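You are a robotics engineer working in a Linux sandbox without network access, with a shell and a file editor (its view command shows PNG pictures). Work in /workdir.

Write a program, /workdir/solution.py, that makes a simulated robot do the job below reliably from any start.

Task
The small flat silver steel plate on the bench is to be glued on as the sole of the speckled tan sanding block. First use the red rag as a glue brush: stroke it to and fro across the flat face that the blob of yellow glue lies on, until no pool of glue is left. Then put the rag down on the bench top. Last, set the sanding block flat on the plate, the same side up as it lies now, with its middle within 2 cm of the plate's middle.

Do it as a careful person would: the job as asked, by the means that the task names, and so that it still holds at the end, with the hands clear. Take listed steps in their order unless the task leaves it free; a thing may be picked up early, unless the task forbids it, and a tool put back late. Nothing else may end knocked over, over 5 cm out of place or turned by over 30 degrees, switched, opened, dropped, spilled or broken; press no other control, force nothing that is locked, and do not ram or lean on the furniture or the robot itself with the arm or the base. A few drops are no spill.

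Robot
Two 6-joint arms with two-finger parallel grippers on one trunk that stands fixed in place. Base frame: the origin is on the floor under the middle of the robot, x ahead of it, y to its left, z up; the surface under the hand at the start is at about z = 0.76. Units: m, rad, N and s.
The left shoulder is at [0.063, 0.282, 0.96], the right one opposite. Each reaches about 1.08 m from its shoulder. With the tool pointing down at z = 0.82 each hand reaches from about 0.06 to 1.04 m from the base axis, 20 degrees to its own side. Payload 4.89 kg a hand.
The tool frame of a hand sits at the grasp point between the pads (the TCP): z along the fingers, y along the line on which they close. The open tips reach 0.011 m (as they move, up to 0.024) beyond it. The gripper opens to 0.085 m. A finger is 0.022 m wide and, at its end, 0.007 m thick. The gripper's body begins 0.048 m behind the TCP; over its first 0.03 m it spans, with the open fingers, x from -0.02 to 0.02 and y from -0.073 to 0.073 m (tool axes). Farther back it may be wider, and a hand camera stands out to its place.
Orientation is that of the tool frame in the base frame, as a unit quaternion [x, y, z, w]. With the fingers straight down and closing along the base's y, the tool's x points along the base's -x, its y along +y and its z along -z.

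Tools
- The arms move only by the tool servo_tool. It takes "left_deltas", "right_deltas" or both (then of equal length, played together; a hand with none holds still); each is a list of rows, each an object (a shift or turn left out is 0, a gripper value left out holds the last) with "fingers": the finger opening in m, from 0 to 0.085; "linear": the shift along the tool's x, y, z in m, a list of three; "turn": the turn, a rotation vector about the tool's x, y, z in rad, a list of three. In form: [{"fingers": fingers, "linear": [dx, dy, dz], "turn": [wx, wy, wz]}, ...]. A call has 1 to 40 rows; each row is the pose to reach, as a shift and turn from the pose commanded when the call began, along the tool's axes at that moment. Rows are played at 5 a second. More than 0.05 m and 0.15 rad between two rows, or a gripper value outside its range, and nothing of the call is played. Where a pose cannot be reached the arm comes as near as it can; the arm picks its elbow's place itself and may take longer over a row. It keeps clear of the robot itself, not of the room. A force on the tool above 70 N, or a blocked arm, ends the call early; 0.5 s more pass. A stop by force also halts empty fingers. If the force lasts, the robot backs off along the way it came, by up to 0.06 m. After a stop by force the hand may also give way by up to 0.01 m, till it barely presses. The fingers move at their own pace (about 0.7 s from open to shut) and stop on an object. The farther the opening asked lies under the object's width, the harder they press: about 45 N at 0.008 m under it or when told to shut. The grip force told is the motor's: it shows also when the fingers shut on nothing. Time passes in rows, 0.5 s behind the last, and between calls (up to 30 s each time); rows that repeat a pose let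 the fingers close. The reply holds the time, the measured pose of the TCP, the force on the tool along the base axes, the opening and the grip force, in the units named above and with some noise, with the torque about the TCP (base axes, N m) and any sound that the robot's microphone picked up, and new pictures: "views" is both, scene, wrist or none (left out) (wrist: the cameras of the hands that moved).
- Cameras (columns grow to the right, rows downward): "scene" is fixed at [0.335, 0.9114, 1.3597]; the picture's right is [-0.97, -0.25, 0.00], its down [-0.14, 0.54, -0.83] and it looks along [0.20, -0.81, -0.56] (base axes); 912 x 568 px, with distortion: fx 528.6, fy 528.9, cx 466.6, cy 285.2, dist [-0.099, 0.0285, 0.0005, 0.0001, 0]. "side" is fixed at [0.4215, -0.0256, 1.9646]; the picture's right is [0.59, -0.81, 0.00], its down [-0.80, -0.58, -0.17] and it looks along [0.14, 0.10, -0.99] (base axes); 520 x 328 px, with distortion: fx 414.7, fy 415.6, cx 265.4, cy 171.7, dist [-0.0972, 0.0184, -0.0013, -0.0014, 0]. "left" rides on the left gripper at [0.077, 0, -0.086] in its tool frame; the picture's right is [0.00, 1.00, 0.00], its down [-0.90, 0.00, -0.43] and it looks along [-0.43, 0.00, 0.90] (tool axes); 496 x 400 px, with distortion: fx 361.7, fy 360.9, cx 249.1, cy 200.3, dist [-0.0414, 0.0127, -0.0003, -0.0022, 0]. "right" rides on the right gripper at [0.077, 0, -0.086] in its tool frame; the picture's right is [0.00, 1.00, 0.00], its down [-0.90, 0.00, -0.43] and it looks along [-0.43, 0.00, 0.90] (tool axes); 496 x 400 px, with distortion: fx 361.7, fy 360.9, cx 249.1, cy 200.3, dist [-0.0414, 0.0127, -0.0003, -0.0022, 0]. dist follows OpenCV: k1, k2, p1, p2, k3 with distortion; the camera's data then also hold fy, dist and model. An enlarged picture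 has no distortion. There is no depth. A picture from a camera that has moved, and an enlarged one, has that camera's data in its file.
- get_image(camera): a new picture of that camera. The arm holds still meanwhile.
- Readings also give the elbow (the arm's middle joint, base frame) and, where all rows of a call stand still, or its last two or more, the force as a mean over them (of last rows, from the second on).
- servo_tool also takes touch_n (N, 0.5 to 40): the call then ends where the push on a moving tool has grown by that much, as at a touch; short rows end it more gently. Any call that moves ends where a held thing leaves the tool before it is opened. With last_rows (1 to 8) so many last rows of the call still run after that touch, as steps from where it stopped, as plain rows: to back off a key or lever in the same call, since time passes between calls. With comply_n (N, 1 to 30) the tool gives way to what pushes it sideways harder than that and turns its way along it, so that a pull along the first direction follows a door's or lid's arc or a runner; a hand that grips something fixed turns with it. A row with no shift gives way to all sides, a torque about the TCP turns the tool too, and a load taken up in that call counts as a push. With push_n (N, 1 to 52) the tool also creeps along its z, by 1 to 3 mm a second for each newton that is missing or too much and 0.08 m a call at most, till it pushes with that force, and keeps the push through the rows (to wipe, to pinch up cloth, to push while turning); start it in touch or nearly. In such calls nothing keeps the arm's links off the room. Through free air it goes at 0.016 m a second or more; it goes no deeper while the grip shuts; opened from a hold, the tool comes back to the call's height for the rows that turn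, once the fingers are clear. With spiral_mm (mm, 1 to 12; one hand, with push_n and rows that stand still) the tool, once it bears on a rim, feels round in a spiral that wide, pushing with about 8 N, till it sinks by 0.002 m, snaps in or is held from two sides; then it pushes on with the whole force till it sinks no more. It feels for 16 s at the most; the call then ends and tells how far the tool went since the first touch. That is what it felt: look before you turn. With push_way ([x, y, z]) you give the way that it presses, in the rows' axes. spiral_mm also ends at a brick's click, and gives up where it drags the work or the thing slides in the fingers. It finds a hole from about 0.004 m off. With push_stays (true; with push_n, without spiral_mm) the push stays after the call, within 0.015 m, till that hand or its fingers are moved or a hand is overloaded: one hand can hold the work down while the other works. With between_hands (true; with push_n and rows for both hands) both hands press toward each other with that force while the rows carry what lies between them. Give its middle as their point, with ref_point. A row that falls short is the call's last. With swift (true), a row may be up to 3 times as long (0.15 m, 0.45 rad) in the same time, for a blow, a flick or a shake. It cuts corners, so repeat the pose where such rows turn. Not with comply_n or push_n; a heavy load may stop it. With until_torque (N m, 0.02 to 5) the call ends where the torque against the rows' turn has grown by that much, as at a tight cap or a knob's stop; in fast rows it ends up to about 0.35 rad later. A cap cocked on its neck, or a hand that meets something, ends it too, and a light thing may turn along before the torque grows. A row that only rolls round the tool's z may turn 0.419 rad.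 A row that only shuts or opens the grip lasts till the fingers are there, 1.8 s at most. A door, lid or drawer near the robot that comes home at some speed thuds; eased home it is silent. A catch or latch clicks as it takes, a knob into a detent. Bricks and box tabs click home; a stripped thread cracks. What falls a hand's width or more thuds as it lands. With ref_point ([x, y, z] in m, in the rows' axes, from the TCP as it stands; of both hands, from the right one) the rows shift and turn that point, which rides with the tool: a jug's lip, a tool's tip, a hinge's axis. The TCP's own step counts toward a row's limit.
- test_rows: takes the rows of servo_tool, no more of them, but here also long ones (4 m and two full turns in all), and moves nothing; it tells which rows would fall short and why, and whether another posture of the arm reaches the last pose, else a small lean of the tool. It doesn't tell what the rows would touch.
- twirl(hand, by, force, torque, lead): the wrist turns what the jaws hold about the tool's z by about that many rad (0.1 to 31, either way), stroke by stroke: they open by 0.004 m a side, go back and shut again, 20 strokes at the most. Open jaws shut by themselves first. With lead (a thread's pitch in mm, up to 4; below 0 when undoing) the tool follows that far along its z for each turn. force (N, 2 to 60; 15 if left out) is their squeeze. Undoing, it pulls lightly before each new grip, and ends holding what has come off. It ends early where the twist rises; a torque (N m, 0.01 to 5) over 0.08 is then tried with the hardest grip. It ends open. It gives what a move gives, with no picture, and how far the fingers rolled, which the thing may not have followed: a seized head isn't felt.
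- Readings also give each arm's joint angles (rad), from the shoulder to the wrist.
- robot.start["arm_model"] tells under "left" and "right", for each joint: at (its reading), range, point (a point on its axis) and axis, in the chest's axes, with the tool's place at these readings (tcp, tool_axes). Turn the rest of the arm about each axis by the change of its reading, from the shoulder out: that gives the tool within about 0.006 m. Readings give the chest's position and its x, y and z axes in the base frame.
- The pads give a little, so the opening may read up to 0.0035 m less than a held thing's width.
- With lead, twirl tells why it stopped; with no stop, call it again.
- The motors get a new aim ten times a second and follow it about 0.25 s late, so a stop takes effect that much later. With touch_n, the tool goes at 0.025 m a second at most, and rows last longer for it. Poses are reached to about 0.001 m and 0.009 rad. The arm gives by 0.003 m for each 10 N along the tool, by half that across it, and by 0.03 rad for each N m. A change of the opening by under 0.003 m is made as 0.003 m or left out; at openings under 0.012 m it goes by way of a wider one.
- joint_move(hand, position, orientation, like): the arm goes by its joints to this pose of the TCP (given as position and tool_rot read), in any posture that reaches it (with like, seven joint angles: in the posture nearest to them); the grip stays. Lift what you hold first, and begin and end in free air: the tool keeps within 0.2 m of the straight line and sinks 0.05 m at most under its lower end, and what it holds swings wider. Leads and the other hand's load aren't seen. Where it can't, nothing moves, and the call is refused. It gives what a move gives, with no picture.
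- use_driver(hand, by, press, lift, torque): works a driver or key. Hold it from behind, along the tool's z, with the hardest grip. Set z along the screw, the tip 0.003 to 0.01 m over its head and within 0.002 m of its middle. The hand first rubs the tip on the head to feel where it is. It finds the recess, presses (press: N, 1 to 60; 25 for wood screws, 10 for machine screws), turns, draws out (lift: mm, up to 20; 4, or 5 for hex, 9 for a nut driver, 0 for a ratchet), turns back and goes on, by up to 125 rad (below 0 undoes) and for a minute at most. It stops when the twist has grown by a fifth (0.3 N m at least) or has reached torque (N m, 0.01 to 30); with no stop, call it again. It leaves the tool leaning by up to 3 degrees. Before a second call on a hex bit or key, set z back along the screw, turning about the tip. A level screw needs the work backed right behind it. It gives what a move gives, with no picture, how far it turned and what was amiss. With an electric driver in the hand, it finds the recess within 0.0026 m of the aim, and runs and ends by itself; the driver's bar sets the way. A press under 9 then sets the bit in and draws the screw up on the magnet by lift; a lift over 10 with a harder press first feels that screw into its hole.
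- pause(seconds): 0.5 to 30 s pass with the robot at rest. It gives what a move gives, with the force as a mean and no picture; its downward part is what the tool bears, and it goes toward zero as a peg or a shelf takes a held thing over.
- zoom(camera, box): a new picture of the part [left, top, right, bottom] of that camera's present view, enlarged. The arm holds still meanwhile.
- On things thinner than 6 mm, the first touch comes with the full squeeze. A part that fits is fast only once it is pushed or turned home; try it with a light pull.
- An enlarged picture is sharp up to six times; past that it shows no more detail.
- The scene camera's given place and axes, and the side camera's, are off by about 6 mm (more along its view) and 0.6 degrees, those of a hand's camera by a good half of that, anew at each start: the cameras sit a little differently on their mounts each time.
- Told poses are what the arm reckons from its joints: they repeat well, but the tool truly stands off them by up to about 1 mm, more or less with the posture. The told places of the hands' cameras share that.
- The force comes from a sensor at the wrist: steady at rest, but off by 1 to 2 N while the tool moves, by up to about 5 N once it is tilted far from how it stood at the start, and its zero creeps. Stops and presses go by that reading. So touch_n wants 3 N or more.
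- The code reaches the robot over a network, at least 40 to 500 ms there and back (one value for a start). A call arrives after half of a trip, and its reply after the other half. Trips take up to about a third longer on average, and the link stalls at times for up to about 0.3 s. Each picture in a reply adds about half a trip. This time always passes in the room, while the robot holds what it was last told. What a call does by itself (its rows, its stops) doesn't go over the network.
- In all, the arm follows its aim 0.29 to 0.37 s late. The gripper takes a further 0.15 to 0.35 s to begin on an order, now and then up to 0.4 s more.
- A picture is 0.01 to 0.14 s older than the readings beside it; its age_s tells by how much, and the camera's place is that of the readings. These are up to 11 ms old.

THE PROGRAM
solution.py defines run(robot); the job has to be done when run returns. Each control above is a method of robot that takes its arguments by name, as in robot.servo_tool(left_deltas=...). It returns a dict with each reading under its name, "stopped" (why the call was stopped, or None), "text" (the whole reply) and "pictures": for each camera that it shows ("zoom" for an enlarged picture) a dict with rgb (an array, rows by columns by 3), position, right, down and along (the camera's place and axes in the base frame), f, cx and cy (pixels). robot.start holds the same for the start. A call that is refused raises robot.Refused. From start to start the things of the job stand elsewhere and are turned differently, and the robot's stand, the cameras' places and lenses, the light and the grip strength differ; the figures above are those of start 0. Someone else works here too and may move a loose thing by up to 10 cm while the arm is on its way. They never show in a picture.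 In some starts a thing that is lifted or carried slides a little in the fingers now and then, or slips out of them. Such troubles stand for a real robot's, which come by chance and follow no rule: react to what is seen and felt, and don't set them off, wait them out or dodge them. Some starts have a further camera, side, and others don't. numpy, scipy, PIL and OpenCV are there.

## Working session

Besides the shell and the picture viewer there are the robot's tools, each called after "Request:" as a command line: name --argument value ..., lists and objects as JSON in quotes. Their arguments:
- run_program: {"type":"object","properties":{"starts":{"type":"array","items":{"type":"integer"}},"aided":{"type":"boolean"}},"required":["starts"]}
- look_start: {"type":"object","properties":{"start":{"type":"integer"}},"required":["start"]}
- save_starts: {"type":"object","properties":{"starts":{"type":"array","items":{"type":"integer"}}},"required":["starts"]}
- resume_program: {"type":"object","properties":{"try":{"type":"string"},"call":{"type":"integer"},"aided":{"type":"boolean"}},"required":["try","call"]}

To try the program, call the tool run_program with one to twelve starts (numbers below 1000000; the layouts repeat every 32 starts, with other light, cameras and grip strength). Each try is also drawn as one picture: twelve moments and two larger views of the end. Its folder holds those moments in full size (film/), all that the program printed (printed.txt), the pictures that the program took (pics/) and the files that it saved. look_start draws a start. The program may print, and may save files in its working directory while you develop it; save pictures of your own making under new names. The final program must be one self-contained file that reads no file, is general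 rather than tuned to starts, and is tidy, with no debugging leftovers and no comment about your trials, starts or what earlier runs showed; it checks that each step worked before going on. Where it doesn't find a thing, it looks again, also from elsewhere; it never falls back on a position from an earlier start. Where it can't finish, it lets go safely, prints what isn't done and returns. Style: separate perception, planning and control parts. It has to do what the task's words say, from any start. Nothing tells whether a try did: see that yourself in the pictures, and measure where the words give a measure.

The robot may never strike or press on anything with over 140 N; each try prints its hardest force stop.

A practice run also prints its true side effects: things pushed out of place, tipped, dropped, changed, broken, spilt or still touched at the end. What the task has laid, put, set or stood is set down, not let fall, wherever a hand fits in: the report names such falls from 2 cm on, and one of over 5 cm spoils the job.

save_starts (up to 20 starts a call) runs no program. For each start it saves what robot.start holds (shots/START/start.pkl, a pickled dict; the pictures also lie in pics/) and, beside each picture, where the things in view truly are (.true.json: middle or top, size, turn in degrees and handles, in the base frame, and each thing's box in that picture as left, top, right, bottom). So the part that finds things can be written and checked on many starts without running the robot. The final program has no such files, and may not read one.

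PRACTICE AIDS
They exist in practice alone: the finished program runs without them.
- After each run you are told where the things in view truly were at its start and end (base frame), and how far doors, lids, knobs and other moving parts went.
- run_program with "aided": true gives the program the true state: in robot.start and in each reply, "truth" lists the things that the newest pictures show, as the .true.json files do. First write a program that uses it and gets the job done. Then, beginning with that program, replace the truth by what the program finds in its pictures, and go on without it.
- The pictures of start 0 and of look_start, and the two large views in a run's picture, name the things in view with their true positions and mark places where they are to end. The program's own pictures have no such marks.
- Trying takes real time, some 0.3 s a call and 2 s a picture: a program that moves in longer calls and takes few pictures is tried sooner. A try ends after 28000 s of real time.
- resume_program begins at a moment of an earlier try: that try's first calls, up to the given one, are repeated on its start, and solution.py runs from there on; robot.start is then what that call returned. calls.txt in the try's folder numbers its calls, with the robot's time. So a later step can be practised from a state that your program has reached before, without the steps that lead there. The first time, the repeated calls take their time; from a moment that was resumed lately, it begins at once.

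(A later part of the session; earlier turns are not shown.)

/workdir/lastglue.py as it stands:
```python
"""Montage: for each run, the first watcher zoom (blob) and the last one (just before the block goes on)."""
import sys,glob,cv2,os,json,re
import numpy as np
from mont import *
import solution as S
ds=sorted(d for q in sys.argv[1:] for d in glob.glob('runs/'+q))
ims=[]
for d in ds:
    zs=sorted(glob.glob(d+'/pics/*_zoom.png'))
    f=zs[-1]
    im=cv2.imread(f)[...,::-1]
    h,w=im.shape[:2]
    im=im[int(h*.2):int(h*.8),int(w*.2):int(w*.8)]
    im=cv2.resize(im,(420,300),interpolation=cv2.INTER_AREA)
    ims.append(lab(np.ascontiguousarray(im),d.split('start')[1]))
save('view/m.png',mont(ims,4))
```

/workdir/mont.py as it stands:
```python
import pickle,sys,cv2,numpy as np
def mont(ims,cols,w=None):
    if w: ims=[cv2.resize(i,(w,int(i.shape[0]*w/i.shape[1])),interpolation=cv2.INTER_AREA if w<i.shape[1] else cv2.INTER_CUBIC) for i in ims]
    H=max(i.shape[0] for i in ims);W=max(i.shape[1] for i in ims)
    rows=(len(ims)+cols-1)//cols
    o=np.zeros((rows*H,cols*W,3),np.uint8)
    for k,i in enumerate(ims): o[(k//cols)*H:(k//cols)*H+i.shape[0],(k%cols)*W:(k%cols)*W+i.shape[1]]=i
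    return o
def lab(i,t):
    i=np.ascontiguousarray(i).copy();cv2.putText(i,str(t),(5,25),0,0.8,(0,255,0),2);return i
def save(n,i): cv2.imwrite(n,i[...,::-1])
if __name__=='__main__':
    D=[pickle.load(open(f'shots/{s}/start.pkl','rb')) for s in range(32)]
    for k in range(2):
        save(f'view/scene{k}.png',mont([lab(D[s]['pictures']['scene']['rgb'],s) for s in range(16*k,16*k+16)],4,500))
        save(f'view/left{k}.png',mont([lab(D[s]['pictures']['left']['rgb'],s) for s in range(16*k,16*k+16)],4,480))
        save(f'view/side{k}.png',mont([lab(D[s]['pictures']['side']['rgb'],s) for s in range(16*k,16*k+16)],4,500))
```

View /workdir/view/m1.png

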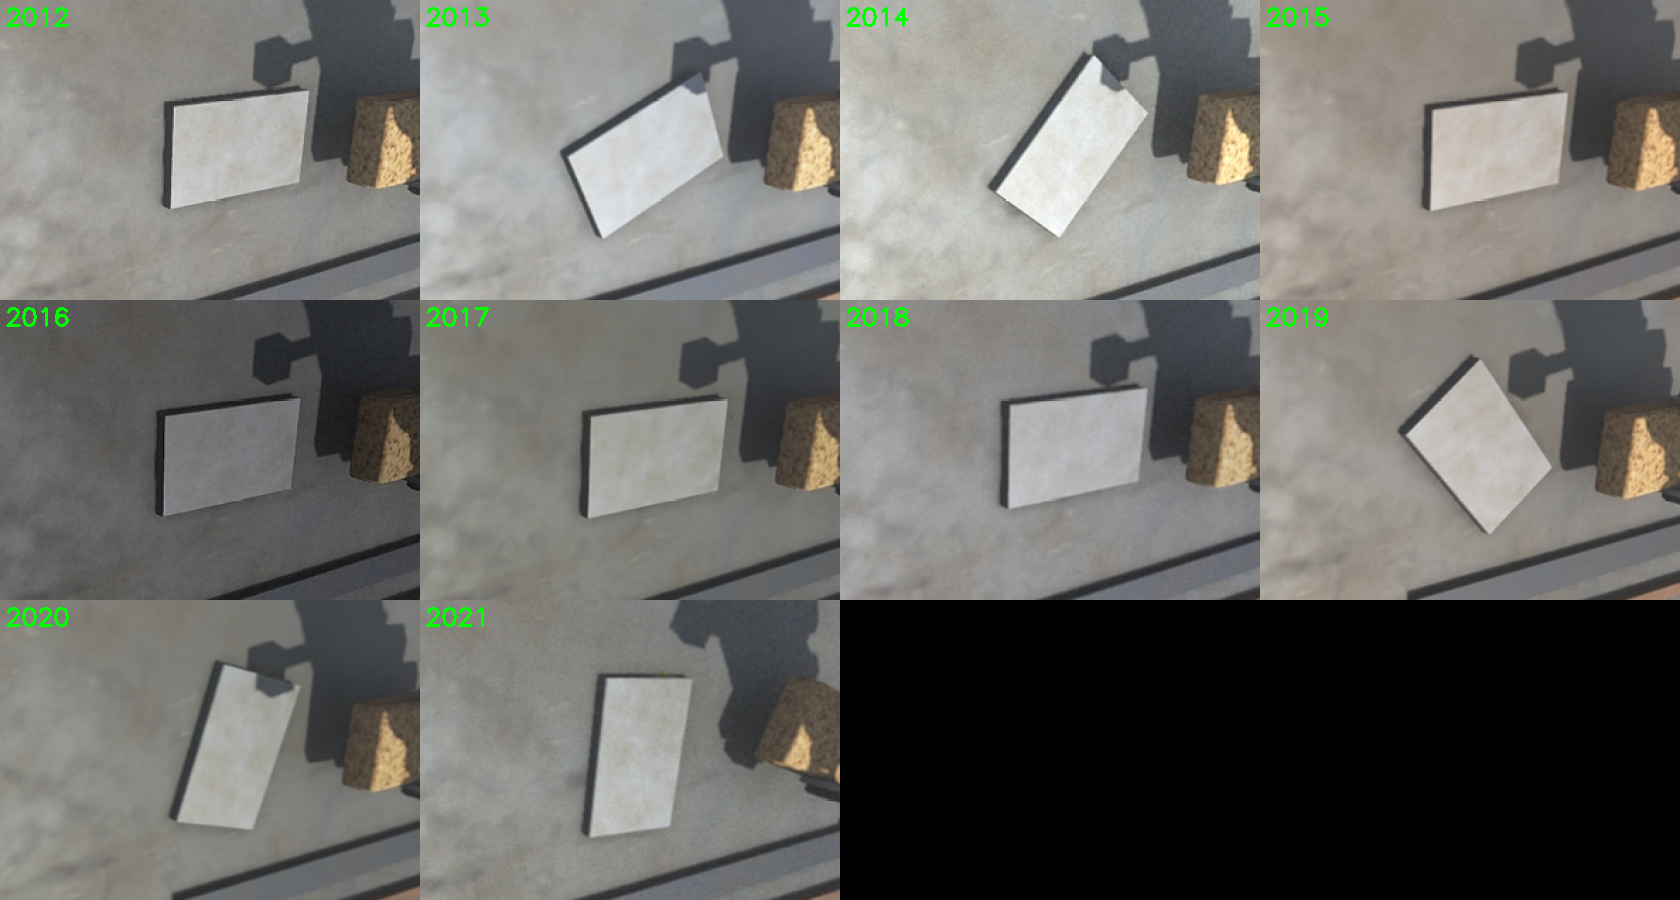

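View /workdir/view/m.png

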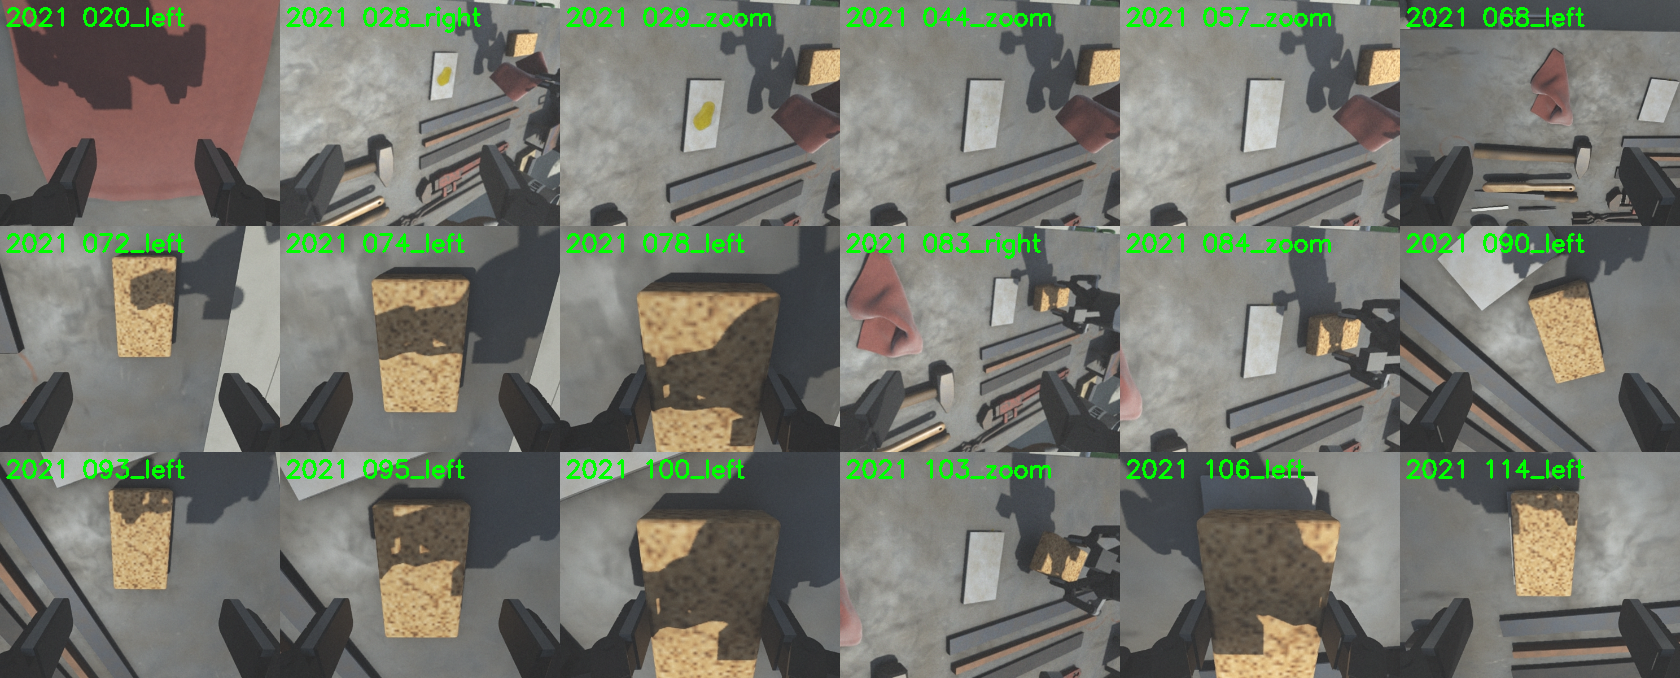

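Request:
run_program --starts '[2022,2023,2024,2025,2026,2027,2028,2029,2030,2031]'

```text
start 2022: the program ran to its end; ended at 236 s after 81 calls; force stops 0; side effects: none; picture: runs/015_start2022/film.png
truly, at the start (base frame, m): shop rag middle [0.613, -0.032, 0.763], its own corners [[0.515, 0.061, 0.763], [0.519, -0.125, 0.763], [0.705, -0.122, 0.765], [0.701, 0.063, 0.763]], 100% lying open; steel bench top top [0.835, 0.18, 0.76], turned -90.0 degrees; sanding block middle [0.669, 0.532, 0.775], turned -90.0 degrees; steel plate middle [0.63, 0.25, 0.764], turned -90.0 degrees; cross-peen hammer middle [0.806, -0.058, 0.776], turned -93.0 degrees; flat bar middle [0.762, 0.4, 0.765], turned -89.0 degrees; square bar middle [0.815, 0.41, 0.767], turned -91.0 degrees; wire brush middle [0.905, -0.07, 0.78], turned -88.0 degrees; spring steel strip middle [0.872, 0.39, 0.764], turned -90.0 degrees; hand file middle [0.965, -0.078, 0.769], turned -91.0 degrees
truly, at the end (base frame, m): shop rag middle [0.615, -0.004, 0.775], its own corners [[0.544, -0.009, 0.764], [0.541, -0.029, 0.763], [0.668, -0.046, 0.765], [0.686, 0.001, 0.763]], 37% lying open; steel bench top top [0.835, 0.18, 0.76], turned -90.0 degrees; sanding block middle [0.63, 0.249, 0.783], turned -89.0 degrees; steel plate middle [0.63, 0.25, 0.764], turned -90.0 degrees; flat bar middle [0.762, 0.4, 0.765], turned -89.0 degrees; square bar middle [0.815, 0.41, 0.767], turned -91.0 degrees; cross-peen hammer middle [0.806, -0.058, 0.776], turned -93.0 degrees; spring steel strip middle [0.872, 0.39, 0.764], turned -90.0 degrees; right bench drawer middle [0.628, -0.07, 0.644], slid to 0.0 (shut 0.0, open 0.33); wrench jaw middle [0.988, 0.232, 0.777], slid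 to -0.0 (shut -0.012, open 0.03); pipe wrench middle [0.978, 0.415, 0.773], turned -90.0 degrees; wire brush middle [0.905, -0.07, 0.78], turned -88.0 degrees; wrench nut middle [1.003, 0.285, 0.777], turned to -0.0 degrees (shut -1080.0, open 2700.0)
truly, parts that move: right bench drawer slides from 0 (shut) to 330 (open) mm: 0 at the start, 0 to 0 on the way, 0 at the end; wrench nut turns from -1080 (shut) to 2700 (open) degrees: -0 at the start, -0 to -0 on the way, -0 at the end; wrench jaw slides from -12 (shut) to 30 (open) mm: -0 at the start, -0 to -0 on the way, -0 at the end; left bench drawer slides from 0 (shut) to 330 (open) mm: 0 at the start, 0 to 0 on the way, 0 at the end
Done: the glue is spread, the rag is down and the block lies on the plate.

start 2023: the program ran to its end; ended at 223 s after 81 calls; force stops 0; side effects: none; picture: runs/015_start2023/film.png
truly, at the start (base frame, m): shop rag middle [0.563, -0.132, 0.763], its own corners [[0.465, -0.039, 0.763], [0.469, -0.225, 0.763], [0.655, -0.222, 0.765], [0.651, -0.037, 0.763]], 100% lying open; steel bench top top [0.785, 0.08, 0.76], turned -90.0 degrees; sanding block middle [0.553, 0.483, 0.775], turned -90.0 degrees; steel plate middle [0.58, 0.15, 0.764], turned -90.0 degrees; flat bar middle [0.712, 0.3, 0.765], turned -89.0 degrees; square bar middle [0.765, 0.31, 0.767], turned -91.0 degrees; spring steel strip middle [0.822, 0.29, 0.764], turned -90.0 degrees; cross-peen hammer middle [0.756, -0.158, 0.776], turned -93.0 degrees; pipe wrench middle [0.928, 0.315, 0.773], turned -90.0 degrees; right bench drawer middle [0.578, -0.17, 0.644], slid to 0.0 (shut 0.0, open 0.33); safety goggles middle [0.57, -0.25, 0.652], turned -90.0 degrees; tape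 measure middle [0.53, -0.03, 0.652], turned -90.0 degrees; wire brush middle [0.855, -0.17, 0.78], turned -88.0 degrees; wrench nut middle [0.953, 0.185, 0.777], turned to -0.0 degrees (shut -1080.0, open 2700.0); wrench jaw middle [0.938, 0.132, 0.777], slid to -0.0 (shut -0.012, open 0.03)
truly, at the end (base frame, m): shop rag middle [0.563, -0.168, 0.777], its own corners [[0.477, -0.132, 0.763], [0.5, -0.215, 0.763], [0.65, -0.19, 0.763], [0.609, -0.139, 0.762]], 39% lying open; steel bench top top [0.785, 0.08, 0.76], turned -90.0 degrees; sanding block middle [0.581, 0.149, 0.783], turned -89.0 degrees; steel plate middle [0.58, 0.15, 0.764], turned -90.0 degrees; flat bar middle [0.712, 0.3, 0.765], turned -89.0 degrees; square bar middle [0.765, 0.31, 0.767], turned -91.0 degrees; cross-peen hammer middle [0.756, -0.158, 0.776], turned -93.0 degrees; spring steel strip middle [0.822, 0.29, 0.764], turned -90.0 degrees; tape measure middle [0.53, -0.03, 0.652], turned -90.0 degrees; right bench drawer middle [0.578, -0.17, 0.644], slid to 0.0 (shut 0.0, open 0.33); safety goggles middle [0.57, -0.25, 0.652], turned -90.0 degrees; wrench jaw middle [0.938, 0.132, 0.777], slid to -0.0 (shut -0.012, open 0.03); pipe wrench middle [0.928, 0.315, 0.773], turned -90.0 degrees; wire brush middle [0.855, -0.17, 0.78], turned -88.0 degrees; wrench nut middle [0.953, 0.185, 0.777], turned to -0.0 degrees (shut -1080.0, open 2700.0)
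truly, parts that move: right bench drawer slides from 0 (shut) to 330 (open) mm: 0 at the start, 0 to 0 on the way, 0 at the end; wrench nut turns from -1080 (shut) to 2700 (open) degrees: -0 at the start, -0 to -0 on the way, -0 at the end; wrench jaw slides from -12 (shut) to 30 (open) mm: -0 at the start, -0 to -0 on the way, -0 at the end; left bench drawer slides from 0 (shut) to 330 (open) mm: 0 at the start, 0 to 0 on the way, 0 at the end; igniter button slides from 0 (shut) to 8 (open) mm: -0 at the start, -0 to -0 on the way, -0 at the end
Done: the glue is spread, the rag is down and the block lies on the plate.

start 2024: the program ran to its end; ended at 216 s after 81 calls; force stops 0; side effects: none; picture: runs/015_start2024/film.png
truly, at the start (base frame, m): shop rag middle [0.613, -0.132, 0.763], its own corners [[0.515, -0.039, 0.763], [0.519, -0.225, 0.763], [0.705, -0.222, 0.765], [0.701, -0.037, 0.763]], 100% lying open; steel bench top top [0.835, 0.08, 0.76], turned -90.0 degrees; sanding block middle [0.681, 0.322, 0.775], turned -90.0 degrees; steel plate middle [0.63, 0.15, 0.764], turned -90.0 degrees; flat bar middle [0.762, 0.3, 0.765], turned -89.0 degrees; square bar middle [0.815, 0.31, 0.767], turned -91.0 degrees; spring steel strip middle [0.872, 0.29, 0.764], turned -90.0 degrees; cross-peen hammer middle [0.806, -0.158, 0.776], turned -93.0 degrees; right bench drawer middle [0.628, -0.17, 0.644], slid to 0.0 (shut 0.0, open 0.33)
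truly, at the end (base frame, m): shop rag middle [0.613, -0.166, 0.777], its own corners [[0.538, -0.117, 0.763], [0.551, -0.205, 0.763], [0.702, -0.18, 0.764], [0.679, -0.138, 0.762]], 38% lying open; steel bench top top [0.835, 0.08, 0.76], turned -90.0 degrees; sanding block middle [0.633, 0.148, 0.783], turned -91.0 degrees; steel plate middle [0.63, 0.15, 0.764], turned -90.0 degrees; flat bar middle [0.762, 0.3, 0.765], turned -89.0 degrees; square bar middle [0.815, 0.31, 0.767], turned -91.0 degrees; cross-peen hammer middle [0.806, -0.158, 0.776], turned -93.0 degrees; spring steel strip middle [0.872, 0.29, 0.764], turned -90.0 degrees; right bench drawer middle [0.628, -0.17, 0.644], slid to 0.0 (shut 0.0, open 0.33); wrench jaw middle [0.988, 0.132, 0.777], slid to -0.0 (shut -0.012, open 0.03); pipe wrench middle [0.978, 0.315, 0.773], turned -90.0 degrees; wire brush middle [0.905, -0.17, 0.78], turned -88.0 degrees; wrench nut middle [1.003, 0.185, 0.777], turned to -0.0 degrees (shut -1080.0, open 2700.0)
truly, parts that move: right bench drawer slides from 0 (shut) to 330 (open) mm: 0 at the start, 0 to 0 on the way, 0 at the end; wrench nut turns from -1080 (shut) to 2700 (open) degrees: -0 at the start, -0 to -0 on the way, -0 at the end; wrench jaw slides from -12 (shut) to 30 (open) mm: -0 at the start, -0 to -0 on the way, -0 at the end; left bench drawer slides from 0 (shut) to 330 (open) mm: 0 at the start, 0 to 0 on the way, 0 at the end; box jaw tongs rein turns from -7 (shut) to 28 (open) degrees: -0.1 at the start, -0.1 to -0.1 on the way, -0.1 at the end
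Done: the glue is spread, the rag is down and the block lies on the plate.

start 2025: the program ran to its end; ended at 212 s after 74 calls; force stops 0; side effects: none; picture: runs/015_start2025/film.png
truly, at the start (base frame, m): shop rag middle [0.613, -0.082, 0.763], its own corners [[0.515, 0.011, 0.763], [0.519, -0.175, 0.763], [0.705, -0.172, 0.765], [0.701, 0.013, 0.763]], 100% lying open; steel bench top top [0.835, 0.13, 0.76], turned -90.0 degrees; sanding block middle [0.613, 0.324, 0.775], turned -90.0 degrees; steel plate middle [0.617, 0.195, 0.764], turned -172.0 degrees; right bench drawer middle [0.628, -0.12, 0.644], slid to 0.0 (shut 0.0, open 0.33); cross-peen hammer middle [0.806, -0.108, 0.776], turned -93.0 degrees; flat bar middle [0.762, 0.35, 0.765], turned -89.0 degrees; wire brush middle [0.905, -0.12, 0.78], turned -88.0 degrees; square bar middle [0.815, 0.36, 0.767], turned -91.0 degrees; spring steel strip middle [0.872, 0.34, 0.764], turned -90.0 degrees
truly, at the end (base frame, m): shop rag middle [0.618, -0.083, 0.772], its own corners [[0.532, -0.034, 0.766], [0.54, -0.157, 0.763], [0.65, -0.126, 0.765], [0.698, -0.053, 0.763]], 53% lying open; steel bench top top [0.835, 0.13, 0.76], turned -90.0 degrees; sanding block middle [0.615, 0.196, 0.783], turned -171.0 degrees; steel plate middle [0.617, 0.195, 0.764], turned -172.0 degrees; flat bar middle [0.762, 0.35, 0.765], turned -89.0 degrees; cross-peen hammer middle [0.806, -0.108, 0.776], turned -93.0 degrees; square bar middle [0.815, 0.36, 0.767], turned -91.0 degrees; spring steel strip middle [0.872, 0.34, 0.764], turned -90.0 degrees; right bench drawer middle [0.628, -0.12, 0.644], slid to 0.0 (shut 0.0, open 0.33); wrench jaw middle [0.988, 0.182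, 0.777], slid to -0.0 (shut -0.012, open 0.03); pipe wrench middle [0.978, 0.365, 0.773], turned -90.0 degrees; wire brush middle [0.905, -0.12, 0.78], turned -88.0 degrees; wrench nut middle [1.003, 0.235, 0.777], turned to -0.0 degrees (shut -1080.0, open 2700.0)
truly, parts that move: right bench drawer slides from 0 (shut) to 330 (open) mm: 0 at the start, 0 to 0 on the way, 0 at the end; left bench drawer slides from 0 (shut) to 330 (open) mm: 0 at the start, 0 to 0 on the way, 0 at the end; wrench nut turns from -1080 (shut) to 2700 (open) degrees: -0 at the start, -0 to -0 on the way, -0 at the end; wrench jaw slides from -12 (shut) to 30 (open) mm: -0 at the start, -0 to -0 on the way, -0 at the end; box jaw tongs rein turns from -7 (shut) to 28 (open) degrees: -0.1 at the start, -0.1 to -0.1 on the way, -0.1 at the end
Done: the glue is spread, the rag is down and the block lies on the plate.

start 2026: the program ran to its end; ended at 247 s after 88 calls; force stops 0; side effects: none; picture: runs/015_start2026/film.png
truly, at the start (base frame, m): shop rag middle [0.613, -0.032, 0.763], its own corners [[0.515, 0.061, 0.763], [0.519, -0.125, 0.763], [0.705, -0.122, 0.765], [0.701, 0.063, 0.763]], 100% lying open; steel bench top top [0.835, 0.18, 0.76], turned -90.0 degrees; sanding block middle [0.579, 0.543, 0.775], turned -90.0 degrees; steel plate middle [0.63, 0.25, 0.764], turned -90.0 degrees; cross-peen hammer middle [0.806, -0.058, 0.776], turned -93.0 degrees; flat bar middle [0.762, 0.4, 0.765], turned -89.0 degrees; wire brush middle [0.905, -0.07, 0.78], turned -88.0 degrees; right bench drawer middle [0.628, -0.07, 0.644], slid to 0.0 (shut 0.0, open 0.33); square bar middle [0.815, 0.41, 0.767], turned -91.0 degrees; hand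 file middle [0.965, -0.078, 0.769], turned -91.0 degrees; spring steel strip middle [0.872, 0.39, 0.764], turned -90.0 degrees
truly, at the end (base frame, m): shop rag middle [0.617, -0.015, 0.775], its own corners [[0.511, -0.002, 0.765], [0.536, -0.037, 0.763], [0.704, -0.017, 0.763], [0.695, -0.005, 0.763]], 36% lying open; steel bench top top [0.835, 0.18, 0.76], turned -90.0 degrees; sanding block middle [0.632, 0.248, 0.783], turned -90.0 degrees; steel plate middle [0.63, 0.25, 0.764], turned -90.0 degrees; flat bar middle [0.762, 0.4, 0.765], turned -89.0 degrees; square bar middle [0.815, 0.41, 0.767], turned -91.0 degrees; cross-peen hammer middle [0.806, -0.058, 0.776], turned -93.0 degrees; spring steel strip middle [0.872, 0.39, 0.764], turned -90.0 degrees; right bench drawer middle [0.628, -0.07, 0.644], slid to 0.0 (shut 0.0, open 0.33); wrench jaw middle [0.988, 0.232, 0.777], slid to -0.0 (shut -0.012, open 0.03); pipe wrench middle [0.978, 0.415, 0.773], turned -90.0 degrees; wire brush middle [0.905, -0.07, 0.78], turned -88.0 degrees; wrench nut middle [1.003, 0.285, 0.777], turned to -0.0 degrees (shut -1080.0, open 2700.0)
truly, parts that move: right bench drawer slides from 0 (shut) to 330 (open) mm: 0 at the start, 0 to 0 on the way, 0 at the end; wrench nut turns from -1080 (shut) to 2700 (open) degrees: -0 at the start, -0 to -0 on the way, -0 at the end; wrench jaw slides from -12 (shut) to 30 (open) mm: -0 at the start, -0 to -0 on the way, -0 at the end; left bench drawer slides from 0 (shut) to 330 (open) mm: 0 at the start, 0 to 0 on the way, 0 at the end
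Done: the glue is spread, the rag is down and the block lies on the plate.

start 2027: the program ran to its end; ended at 276 s after 123 calls; force stops 0; side effects: none; picture: runs/015_start2027/film.png
truly, at the start (base frame, m): shop rag middle [0.613, -0.082, 0.763], its own corners [[0.515, 0.011, 0.763], [0.519, -0.175, 0.763], [0.705, -0.172, 0.765], [0.701, 0.013, 0.763]], 100% lying open; steel bench top top [0.835, 0.13, 0.76], turned -90.0 degrees; sanding block middle [0.541, 0.52, 0.775], turned -90.0 degrees; steel plate middle [0.616, 0.209, 0.764], turned -148.0 degrees; flat bar middle [0.762, 0.35, 0.765], turned -89.0 degrees; square bar middle [0.815, 0.36, 0.767], turned -91.0 degrees; cross-peen hammer middle [0.806, -0.108, 0.776], turned -93.0 degrees; right bench drawer middle [0.628, -0.12, 0.644], slid to 0.0 (shut 0.0, open 0.33); spring steel strip middle [0.872, 0.34, 0.764], turned -90.0 degrees; wire brush middle [0.905, -0.12, 0.78], turned -88.0 degrees
truly, at the end (base frame, m): shop rag middle [0.617, -0.055, 0.775], its own corners [[0.511, -0.036, 0.765], [0.534, -0.078, 0.763], [0.702, -0.059, 0.763], [0.692, -0.047, 0.763]], 35% lying open; steel bench top top [0.835, 0.13, 0.76], turned -90.0 degrees; sanding block middle [0.613, 0.209, 0.783], turned -147.0 degrees; steel plate middle [0.616, 0.209, 0.764], turned -148.0 degrees; flat bar middle [0.762, 0.35, 0.765], turned -89.0 degrees; square bar middle [0.815, 0.36, 0.767], turned -91.0 degrees; cross-peen hammer middle [0.806, -0.108, 0.776], turned -93.0 degrees; spring steel strip middle [0.872, 0.34, 0.764], turned -90.0 degrees; right bench drawer middle [0.628, -0.12, 0.644], slid to 0.0 (shut 0.0, open 0.33); pipe wrench middle [0.978,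 0.365, 0.773], turned -90.0 degrees; wrench jaw middle [0.988, 0.182, 0.777], slid to -0.0 (shut -0.012, open 0.03); wire brush middle [0.905, -0.12, 0.78], turned -88.0 degrees; wrench nut middle [1.003, 0.235, 0.777], turned to -0.0 degrees (shut -1080.0, open 2700.0)
truly, parts that move: right bench drawer slides from 0 (shut) to 330 (open) mm: 0 at the start, 0 to 0 on the way, 0 at the end; left bench drawer slides from 0 (shut) to 330 (open) mm: 0 at the start, 0 to 0 on the way, 0 at the end; wrench nut turns from -1080 (shut) to 2700 (open) degrees: -0 at the start, -0 to -0 on the way, -0 at the end; wrench jaw slides from -12 (shut) to 30 (open) mm: -0 at the start, -0 to -0 on the way, -0 at the end; box jaw tongs rein turns from -7 (shut) to 28 (open) degrees: -0.1 at the start, -0.1 to -0.1 on the way, -0.1 at the end
Trying again: the left hand lost what it held.
Trying again: the left hand lost what it held.
Trying again: the left hand lost what it held.
Done: the glue is spread, the rag is down and the block lies on the plate.

start 2028: the program ran to its end; ended at 202 s after 74 calls; force stops 0; side effects: none; picture: runs/015_start2028/film.png
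truly, at the start (base frame, m): shop rag middle [0.663, -0.132, 0.763], its own corners [[0.565, -0.039, 0.763], [0.569, -0.225, 0.763], [0.755, -0.222, 0.765], [0.751, -0.037, 0.763]], 100% lying open; steel bench top top [0.885, 0.08, 0.76], turned -90.0 degrees; sanding block middle [0.605, 0.371, 0.775], turned -90.0 degrees; steel plate middle [0.673, 0.164, 0.764], turned 170.0 degrees; flat bar middle [0.812, 0.3, 0.765], turned -89.0 degrees; square bar middle [0.865, 0.31, 0.767], turned -91.0 degrees; right bench drawer middle [0.678, -0.17, 0.644], slid to 0.0 (shut 0.0, open 0.33); cross-peen hammer middle [0.856, -0.158, 0.776], turned -93.0 degrees; spring steel strip middle [0.922, 0.29, 0.764], turned -90.0 degrees
truly, at the end (base frame, m): shop rag middle [0.659, -0.136, 0.776], its own corners [[0.611, -0.141, 0.767], [0.586, -0.176, 0.763], [0.744, -0.148, 0.764], [0.72, -0.109, 0.763]], 38% lying open; steel bench top top [0.885, 0.08, 0.76], turned -90.0 degrees; sanding block middle [0.673, 0.158, 0.783], turned 170.0 degrees; steel plate middle [0.673, 0.164, 0.764], turned 170.0 degrees; flat bar middle [0.812, 0.3, 0.765], turned -89.0 degrees; square bar middle [0.865, 0.31, 0.767], turned -91.0 degrees; cross-peen hammer middle [0.856, -0.158, 0.776], turned -93.0 degrees; spring steel strip middle [0.922, 0.29, 0.764], turned -90.0 degrees; right bench drawer middle [0.678, -0.17, 0.644], slid to 0.0 (shut 0.0, open 0.33); pipe wrench middle [1.028, 0.315, 0.773], turned -90.0 degrees; wrench jaw middle [1.038, 0.132, 0.777], slid to -0.0 (shut -0.012, open 0.03); wire brush middle [0.955, -0.17, 0.78], turned -88.0 degrees; wrench nut middle [1.053, 0.185, 0.777], turned to -0.0 degrees (shut -1080.0, open 2700.0)
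truly, parts that move: right bench drawer slides from 0 (shut) to 330 (open) mm: 0 at the start, 0 to 0 on the way, 0 at the end; left bench drawer slides from 0 (shut) to 330 (open) mm: 0 at the start, 0 to 0 on the way, 0 at the end; wrench nut turns from -1080 (shut) to 2700 (open) degrees: -0 at the start, -0 to -0 on the way, -0 at the end; wrench jaw slides from -12 (shut) to 30 (open) mm: -0 at the start, -0 to -0 on the way, -0 at the end; box jaw tongs rein turns from -7 (shut) to 28 (open) degrees: -0.1 at the start, -0.1 to -0.1 on the way, -0.1 at the end
Done: the glue is spread, the rag is down and the block lies on the plate.

start 2029: the program ran to its end; ended at 229 s after 81 calls; force stops 0; side effects: none; picture: runs/015_start2029/film.png
truly, at the start (base frame, m): shop rag middle [0.663, -0.132, 0.763], its own corners [[0.565, -0.039, 0.763], [0.569, -0.225, 0.763], [0.755, -0.222, 0.765], [0.751, -0.037, 0.763]], 100% lying open; steel bench top top [0.885, 0.08, 0.76], turned -90.0 degrees; sanding block middle [0.605, 0.319, 0.775], turned -90.0 degrees; steel plate middle [0.668, 0.141, 0.764], turned -137.0 degrees; flat bar middle [0.812, 0.3, 0.765], turned -89.0 degrees; square bar middle [0.865, 0.31, 0.767], turned -91.0 degrees; spring steel strip middle [0.922, 0.29, 0.764], turned -90.0 degrees; right bench drawer middle [0.678, -0.17, 0.644], slid to 0.0 (shut 0.0, open 0.33); cross-peen hammer middle [0.856, -0.158, 0.776], turned -93.0 degrees; left bench drawer middle [0.678, 0.61, 0.644], slid to 0.0 (shut 0.0, open 0.33)
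truly, at the end (base frame, m): shop rag middle [0.664, -0.111, 0.777], its own corners [[0.596, -0.11, 0.765], [0.593, -0.136, 0.763], [0.707, -0.14, 0.763], [0.741, -0.101, 0.765]], 35% lying open; steel bench top top [0.885, 0.08, 0.76], turned -90.0 degrees; sanding block middle [0.667, 0.14, 0.783], turned -138.0 degrees; steel plate middle [0.668, 0.141, 0.764], turned -137.0 degrees; flat bar middle [0.812, 0.3, 0.765], turned -89.0 degrees; cross-peen hammer middle [0.856, -0.158, 0.776], turned -93.0 degrees; square bar middle [0.865, 0.31, 0.767], turned -91.0 degrees; spring steel strip middle [0.922, 0.29, 0.764], turned -90.0 degrees; right bench drawer middle [0.678, -0.17, 0.644], slid to 0.0 (shut 0.0, open 0.33); wrench jaw middle [1.038, 0.132, 0.777], slid to -0.0 (shut -0.012, open 0.03); wire brush middle [0.955, -0.17, 0.78], turned -88.0 degrees; pipe wrench middle [1.028, 0.315, 0.773], turned -90.0 degrees; wrench nut middle [1.053, 0.185, 0.777], turned to -0.0 degrees (shut -1080.0, open 2700.0)
truly, parts that move: right bench drawer slides from 0 (shut) to 330 (open) mm: 0 at the start, 0 to 0 on the way, 0 at the end; left bench drawer slides from 0 (shut) to 330 (open) mm: 0 at the start, 0 to 0 on the way, 0 at the end; wrench nut turns from -1080 (shut) to 2700 (open) degrees: -0 at the start, -0 to -0 on the way, -0 at the end; wrench jaw slides from -12 (shut) to 30 (open) mm: -0 at the start, -0 to -0 on the way, -0 at the end; box jaw tongs rein turns from -7 (shut) to 28 (open) degrees: -0.1 at the start, -0.1 to -0.1 on the way, -0.1 at the end
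Done: the glue is spread, the rag is down and the block lies on the plate.

start 2030: the program ran to its end; ended at 203 s after 74 calls; force stops 0; side effects: none; picture: runs/015_start2030/film.png
truly, at the start (base frame, m): shop rag middle [0.613, -0.032, 0.763], its own corners [[0.515, 0.061, 0.763], [0.519, -0.125, 0.763], [0.705, -0.122, 0.765], [0.701, 0.063, 0.763]], 100% lying open; steel bench top top [0.835, 0.18, 0.76], turned -90.0 degrees; sanding block middle [0.569, 0.635, 0.775], turned -90.0 degrees; steel plate middle [0.63, 0.25, 0.764], turned -90.0 degrees; cross-peen hammer middle [0.806, -0.058, 0.776], turned -93.0 degrees; wire brush middle [0.905, -0.07, 0.78], turned -88.0 degrees; flat bar middle [0.762, 0.4, 0.765], turned -89.0 degrees; hand file middle [0.965, -0.078, 0.769], turned -91.0 degrees; square bar middle [0.815, 0.41, 0.767], turned -91.0 degrees; center punch middle [1.028, -0.043, 0.766], turned 3.0 degrees
truly, at the end (base frame, m): shop rag middle [0.62, -0.049, 0.775], its own corners [[0.53, 0.017, 0.766], [0.534, -0.075, 0.764], [0.679, -0.042, 0.763], [0.673, 0.006, 0.763]], 45% lying open; steel bench top top [0.835, 0.18, 0.76], turned -90.0 degrees; sanding block middle [0.628, 0.249, 0.783], turned -90.0 degrees; steel plate middle [0.63, 0.25, 0.764], turned -90.0 degrees; flat bar middle [0.762, 0.4, 0.765], turned -89.0 degrees; square bar middle [0.815, 0.41, 0.767], turned -91.0 degrees; cross-peen hammer middle [0.806, -0.058, 0.776], turned -93.0 degrees; spring steel strip middle [0.872, 0.39, 0.764], turned -90.0 degrees; right bench drawer middle [0.628, -0.07, 0.644], slid to 0.0 (shut 0.0, open 0.33); wrench jaw middle [0.988, 0.232, 0.777], slid to -0.0 (shut -0.012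, open 0.03); pipe wrench middle [0.978, 0.415, 0.773], turned -90.0 degrees; wire brush middle [0.905, -0.07, 0.78], turned -88.0 degrees; wrench nut middle [1.003, 0.285, 0.777], turned to -0.0 degrees (shut -1080.0, open 2700.0)
truly, parts that move: right bench drawer slides from 0 (shut) to 330 (open) mm: 0 at the start, 0 to 0 on the way, 0 at the end; wrench nut turns from -1080 (shut) to 2700 (open) degrees: -0 at the start, -0 to -0 on the way, -0 at the end; wrench jaw slides from -12 (shut) to 30 (open) mm: -0 at the start, -0 to -0 on the way, -0 at the end; left bench drawer slides from 0 (shut) to 330 (open) mm: 0 at the start, 0 to 0 on the way, 0 at the end; igniter button slides from 0 (shut) to 8 (open) mm: -0 at the start, -0 to -0 on the way, -0 at the end
Done: the glue is spread, the rag is down and the block lies on the plate.

start 2031: the program ran to its end; ended at 205 s after 74 calls; force stops 0; side effects: none; picture: runs/015_start2031/film.png
truly, at the start (base frame, m): shop rag middle [0.613, -0.082, 0.763], its own corners [[0.515, 0.011, 0.763], [0.519, -0.175, 0.763], [0.705, -0.172, 0.765], [0.701, 0.013, 0.763]], 100% lying open; steel bench top top [0.835, 0.13, 0.76], turned -90.0 degrees; sanding block middle [0.656, 0.39, 0.775], turned -90.0 degrees; steel plate middle [0.623, 0.185, 0.764], turned 78.0 degrees; wire brush middle [0.905, -0.12, 0.78], turned -88.0 degrees; cross-peen hammer middle [0.806, -0.108, 0.776], turned -93.0 degrees; flat bar middle [0.762, 0.35, 0.765], turned -89.0 degrees; square bar middle [0.815, 0.36, 0.767], turned -91.0 degrees; hand file middle [0.965, -0.128, 0.769], turned -91.0 degrees; spring steel strip middle [0.872, 0.34, 0.764], turned -90.0 degrees; center punch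 middle [1.028, -0.093, 0.766], turned 3.0 degrees; soapstone stick middle [1.03, -0.25, 0.762], turned -82.0 degrees
truly, at the end (base frame, m): shop rag middle [0.612, -0.053, 0.776], its own corners [[0.511, -0.054, 0.768], [0.533, -0.09, 0.763], [0.688, -0.087, 0.765], [0.681, -0.032, 0.763]], 38% lying open; steel bench top top [0.835, 0.13, 0.76], turned -90.0 degrees; sanding block middle [0.621, 0.184, 0.783], turned -100.0 degrees; steel plate middle [0.623, 0.185, 0.764], turned 78.0 degrees; flat bar middle [0.762, 0.35, 0.765], turned -89.0 degrees; cross-peen hammer middle [0.806, -0.108, 0.776], turned -93.0 degrees; square bar middle [0.815, 0.36, 0.767], turned -91.0 degrees; spring steel strip middle [0.872, 0.34, 0.764], turned -90.0 degrees; right bench drawer middle [0.628, -0.12, 0.644], slid to 0.0 (shut 0.0, open 0.33); wrench jaw middle [0.988, 0.182, 0.777], slid to -0.0 (shut -0.012, open 0.03); wire brush middle [0.905, -0.12, 0.78], turned -88.0 degrees; pipe wrench middle [0.978, 0.365, 0.773], turned -90.0 degrees; wrench nut middle [1.003, 0.235, 0.777], turned to -0.0 degrees (shut -1080.0, open 2700.0)
truly, parts that move: right bench drawer slides from 0 (shut) to 330 (open) mm: 0 at the start, 0 to 0 on the way, 0 at the end; wrench nut turns from -1080 (shut) to 2700 (open) degrees: -0 at the start, -0 to -0 on the way, -0 at the end; wrench jaw slides from -12 (shut) to 30 (open) mm: -0 at the start, -0 to -0 on the way, -0 at the end; left bench drawer slides from 0 (shut) to 330 (open) mm: 0 at the start, 0 to 0 on the way, 0 at the end
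Done: the glue is spread, the rag is down and the block lies on the plate.
```

```bash
cd /workdir; python3 lastglue.py '015*' && cp view/m.png view/m1.png && python3 - <<'E'
import glob,cv2,os
from mont import *
ims=[]
for s in (2027,):
    fs=sorted(glob.glob(f'runs/015_start{s}/pics/*.png'))[-30:]
    for f in fs:
        ims.append(lab(cv2.resize(cv2.imread(f),(280,226))[...,::-1].copy(),f'{s} '+os.path.basename(f)[:-4]))
save('view/m.png',mont(ims,6))
E
sed -n 55,125p runs/015_start2027/calls.txt | tr '\n' ';'
```

```text
55 178.3 s servo_tool;56 181.4 s servo_tool;57 181.5 s get_image;58 182.7 s servo_tool;59 189.3 s servo_tool;60 189.4 s get_image;61 191.1 s servo_tool;62 191.2 s get_image;63 192.6 s servo_tool;64 194.3 s servo_tool;65 196.8 s servo_tool;66 196.9 s get_image;67 198.7 s servo_tool;68 200.6 s servo_tool;69 202.2 s pause;70 203.3 s servo_tool;71 204.8 s servo_tool;72 204.9 s get_image;73 206.1 s servo_tool;74 207.6 s servo_tool;75 207.7 s get_image;76 209.3 s servo_tool;77 209.4 s get_image;78 210.8 s servo_tool;79 212.5 s servo_tool;80 215.0 s servo_tool;81 215.1 s get_image;82 216.9 s servo_tool;83 218.6 s servo_tool;84 220.2 s pause;85 221.9 s servo_tool;86 223.4 s servo_tool;87 223.5 s get_image;88 224.7 s servo_tool;89 226.2 s servo_tool;90 226.3 s get_image;91 227.9 s servo_tool;92 228.0 s get_image;93 229.4 s servo_tool;94 231.1 s servo_tool;95 233.6 s servo_tool;96 233.7 s get_image;97 235.4 s servo_tool;98 237.8 s servo_tool;99 239.4 s pause;100 241.1 s servo_tool;101 242.6 s servo_tool;102 242.7 s get_image;103 244.3 s servo_tool;104 244.4 s get_image;105 245.8 s servo_tool;106 247.5 s servo_tool;107 250.0 s servo_tool;108 250.1 s get_image;109 251.9 s servo_tool;110 253.0 s servo_tool;111 257.5 s servo_tool;112 257.6 s get_image;113 257.7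 s zoom;114 260.7 s servo_tool;115 260.8 s get_image;116 262.5 s servo_tool;117 265.2 s servo_tool;118 266.8 s pause;119 269.5 s servo_tool;120 272.0 s servo_tool;121 274.3 s servo_tool;122 274.4 s get_image;123 276.2 s servo_tool;
```

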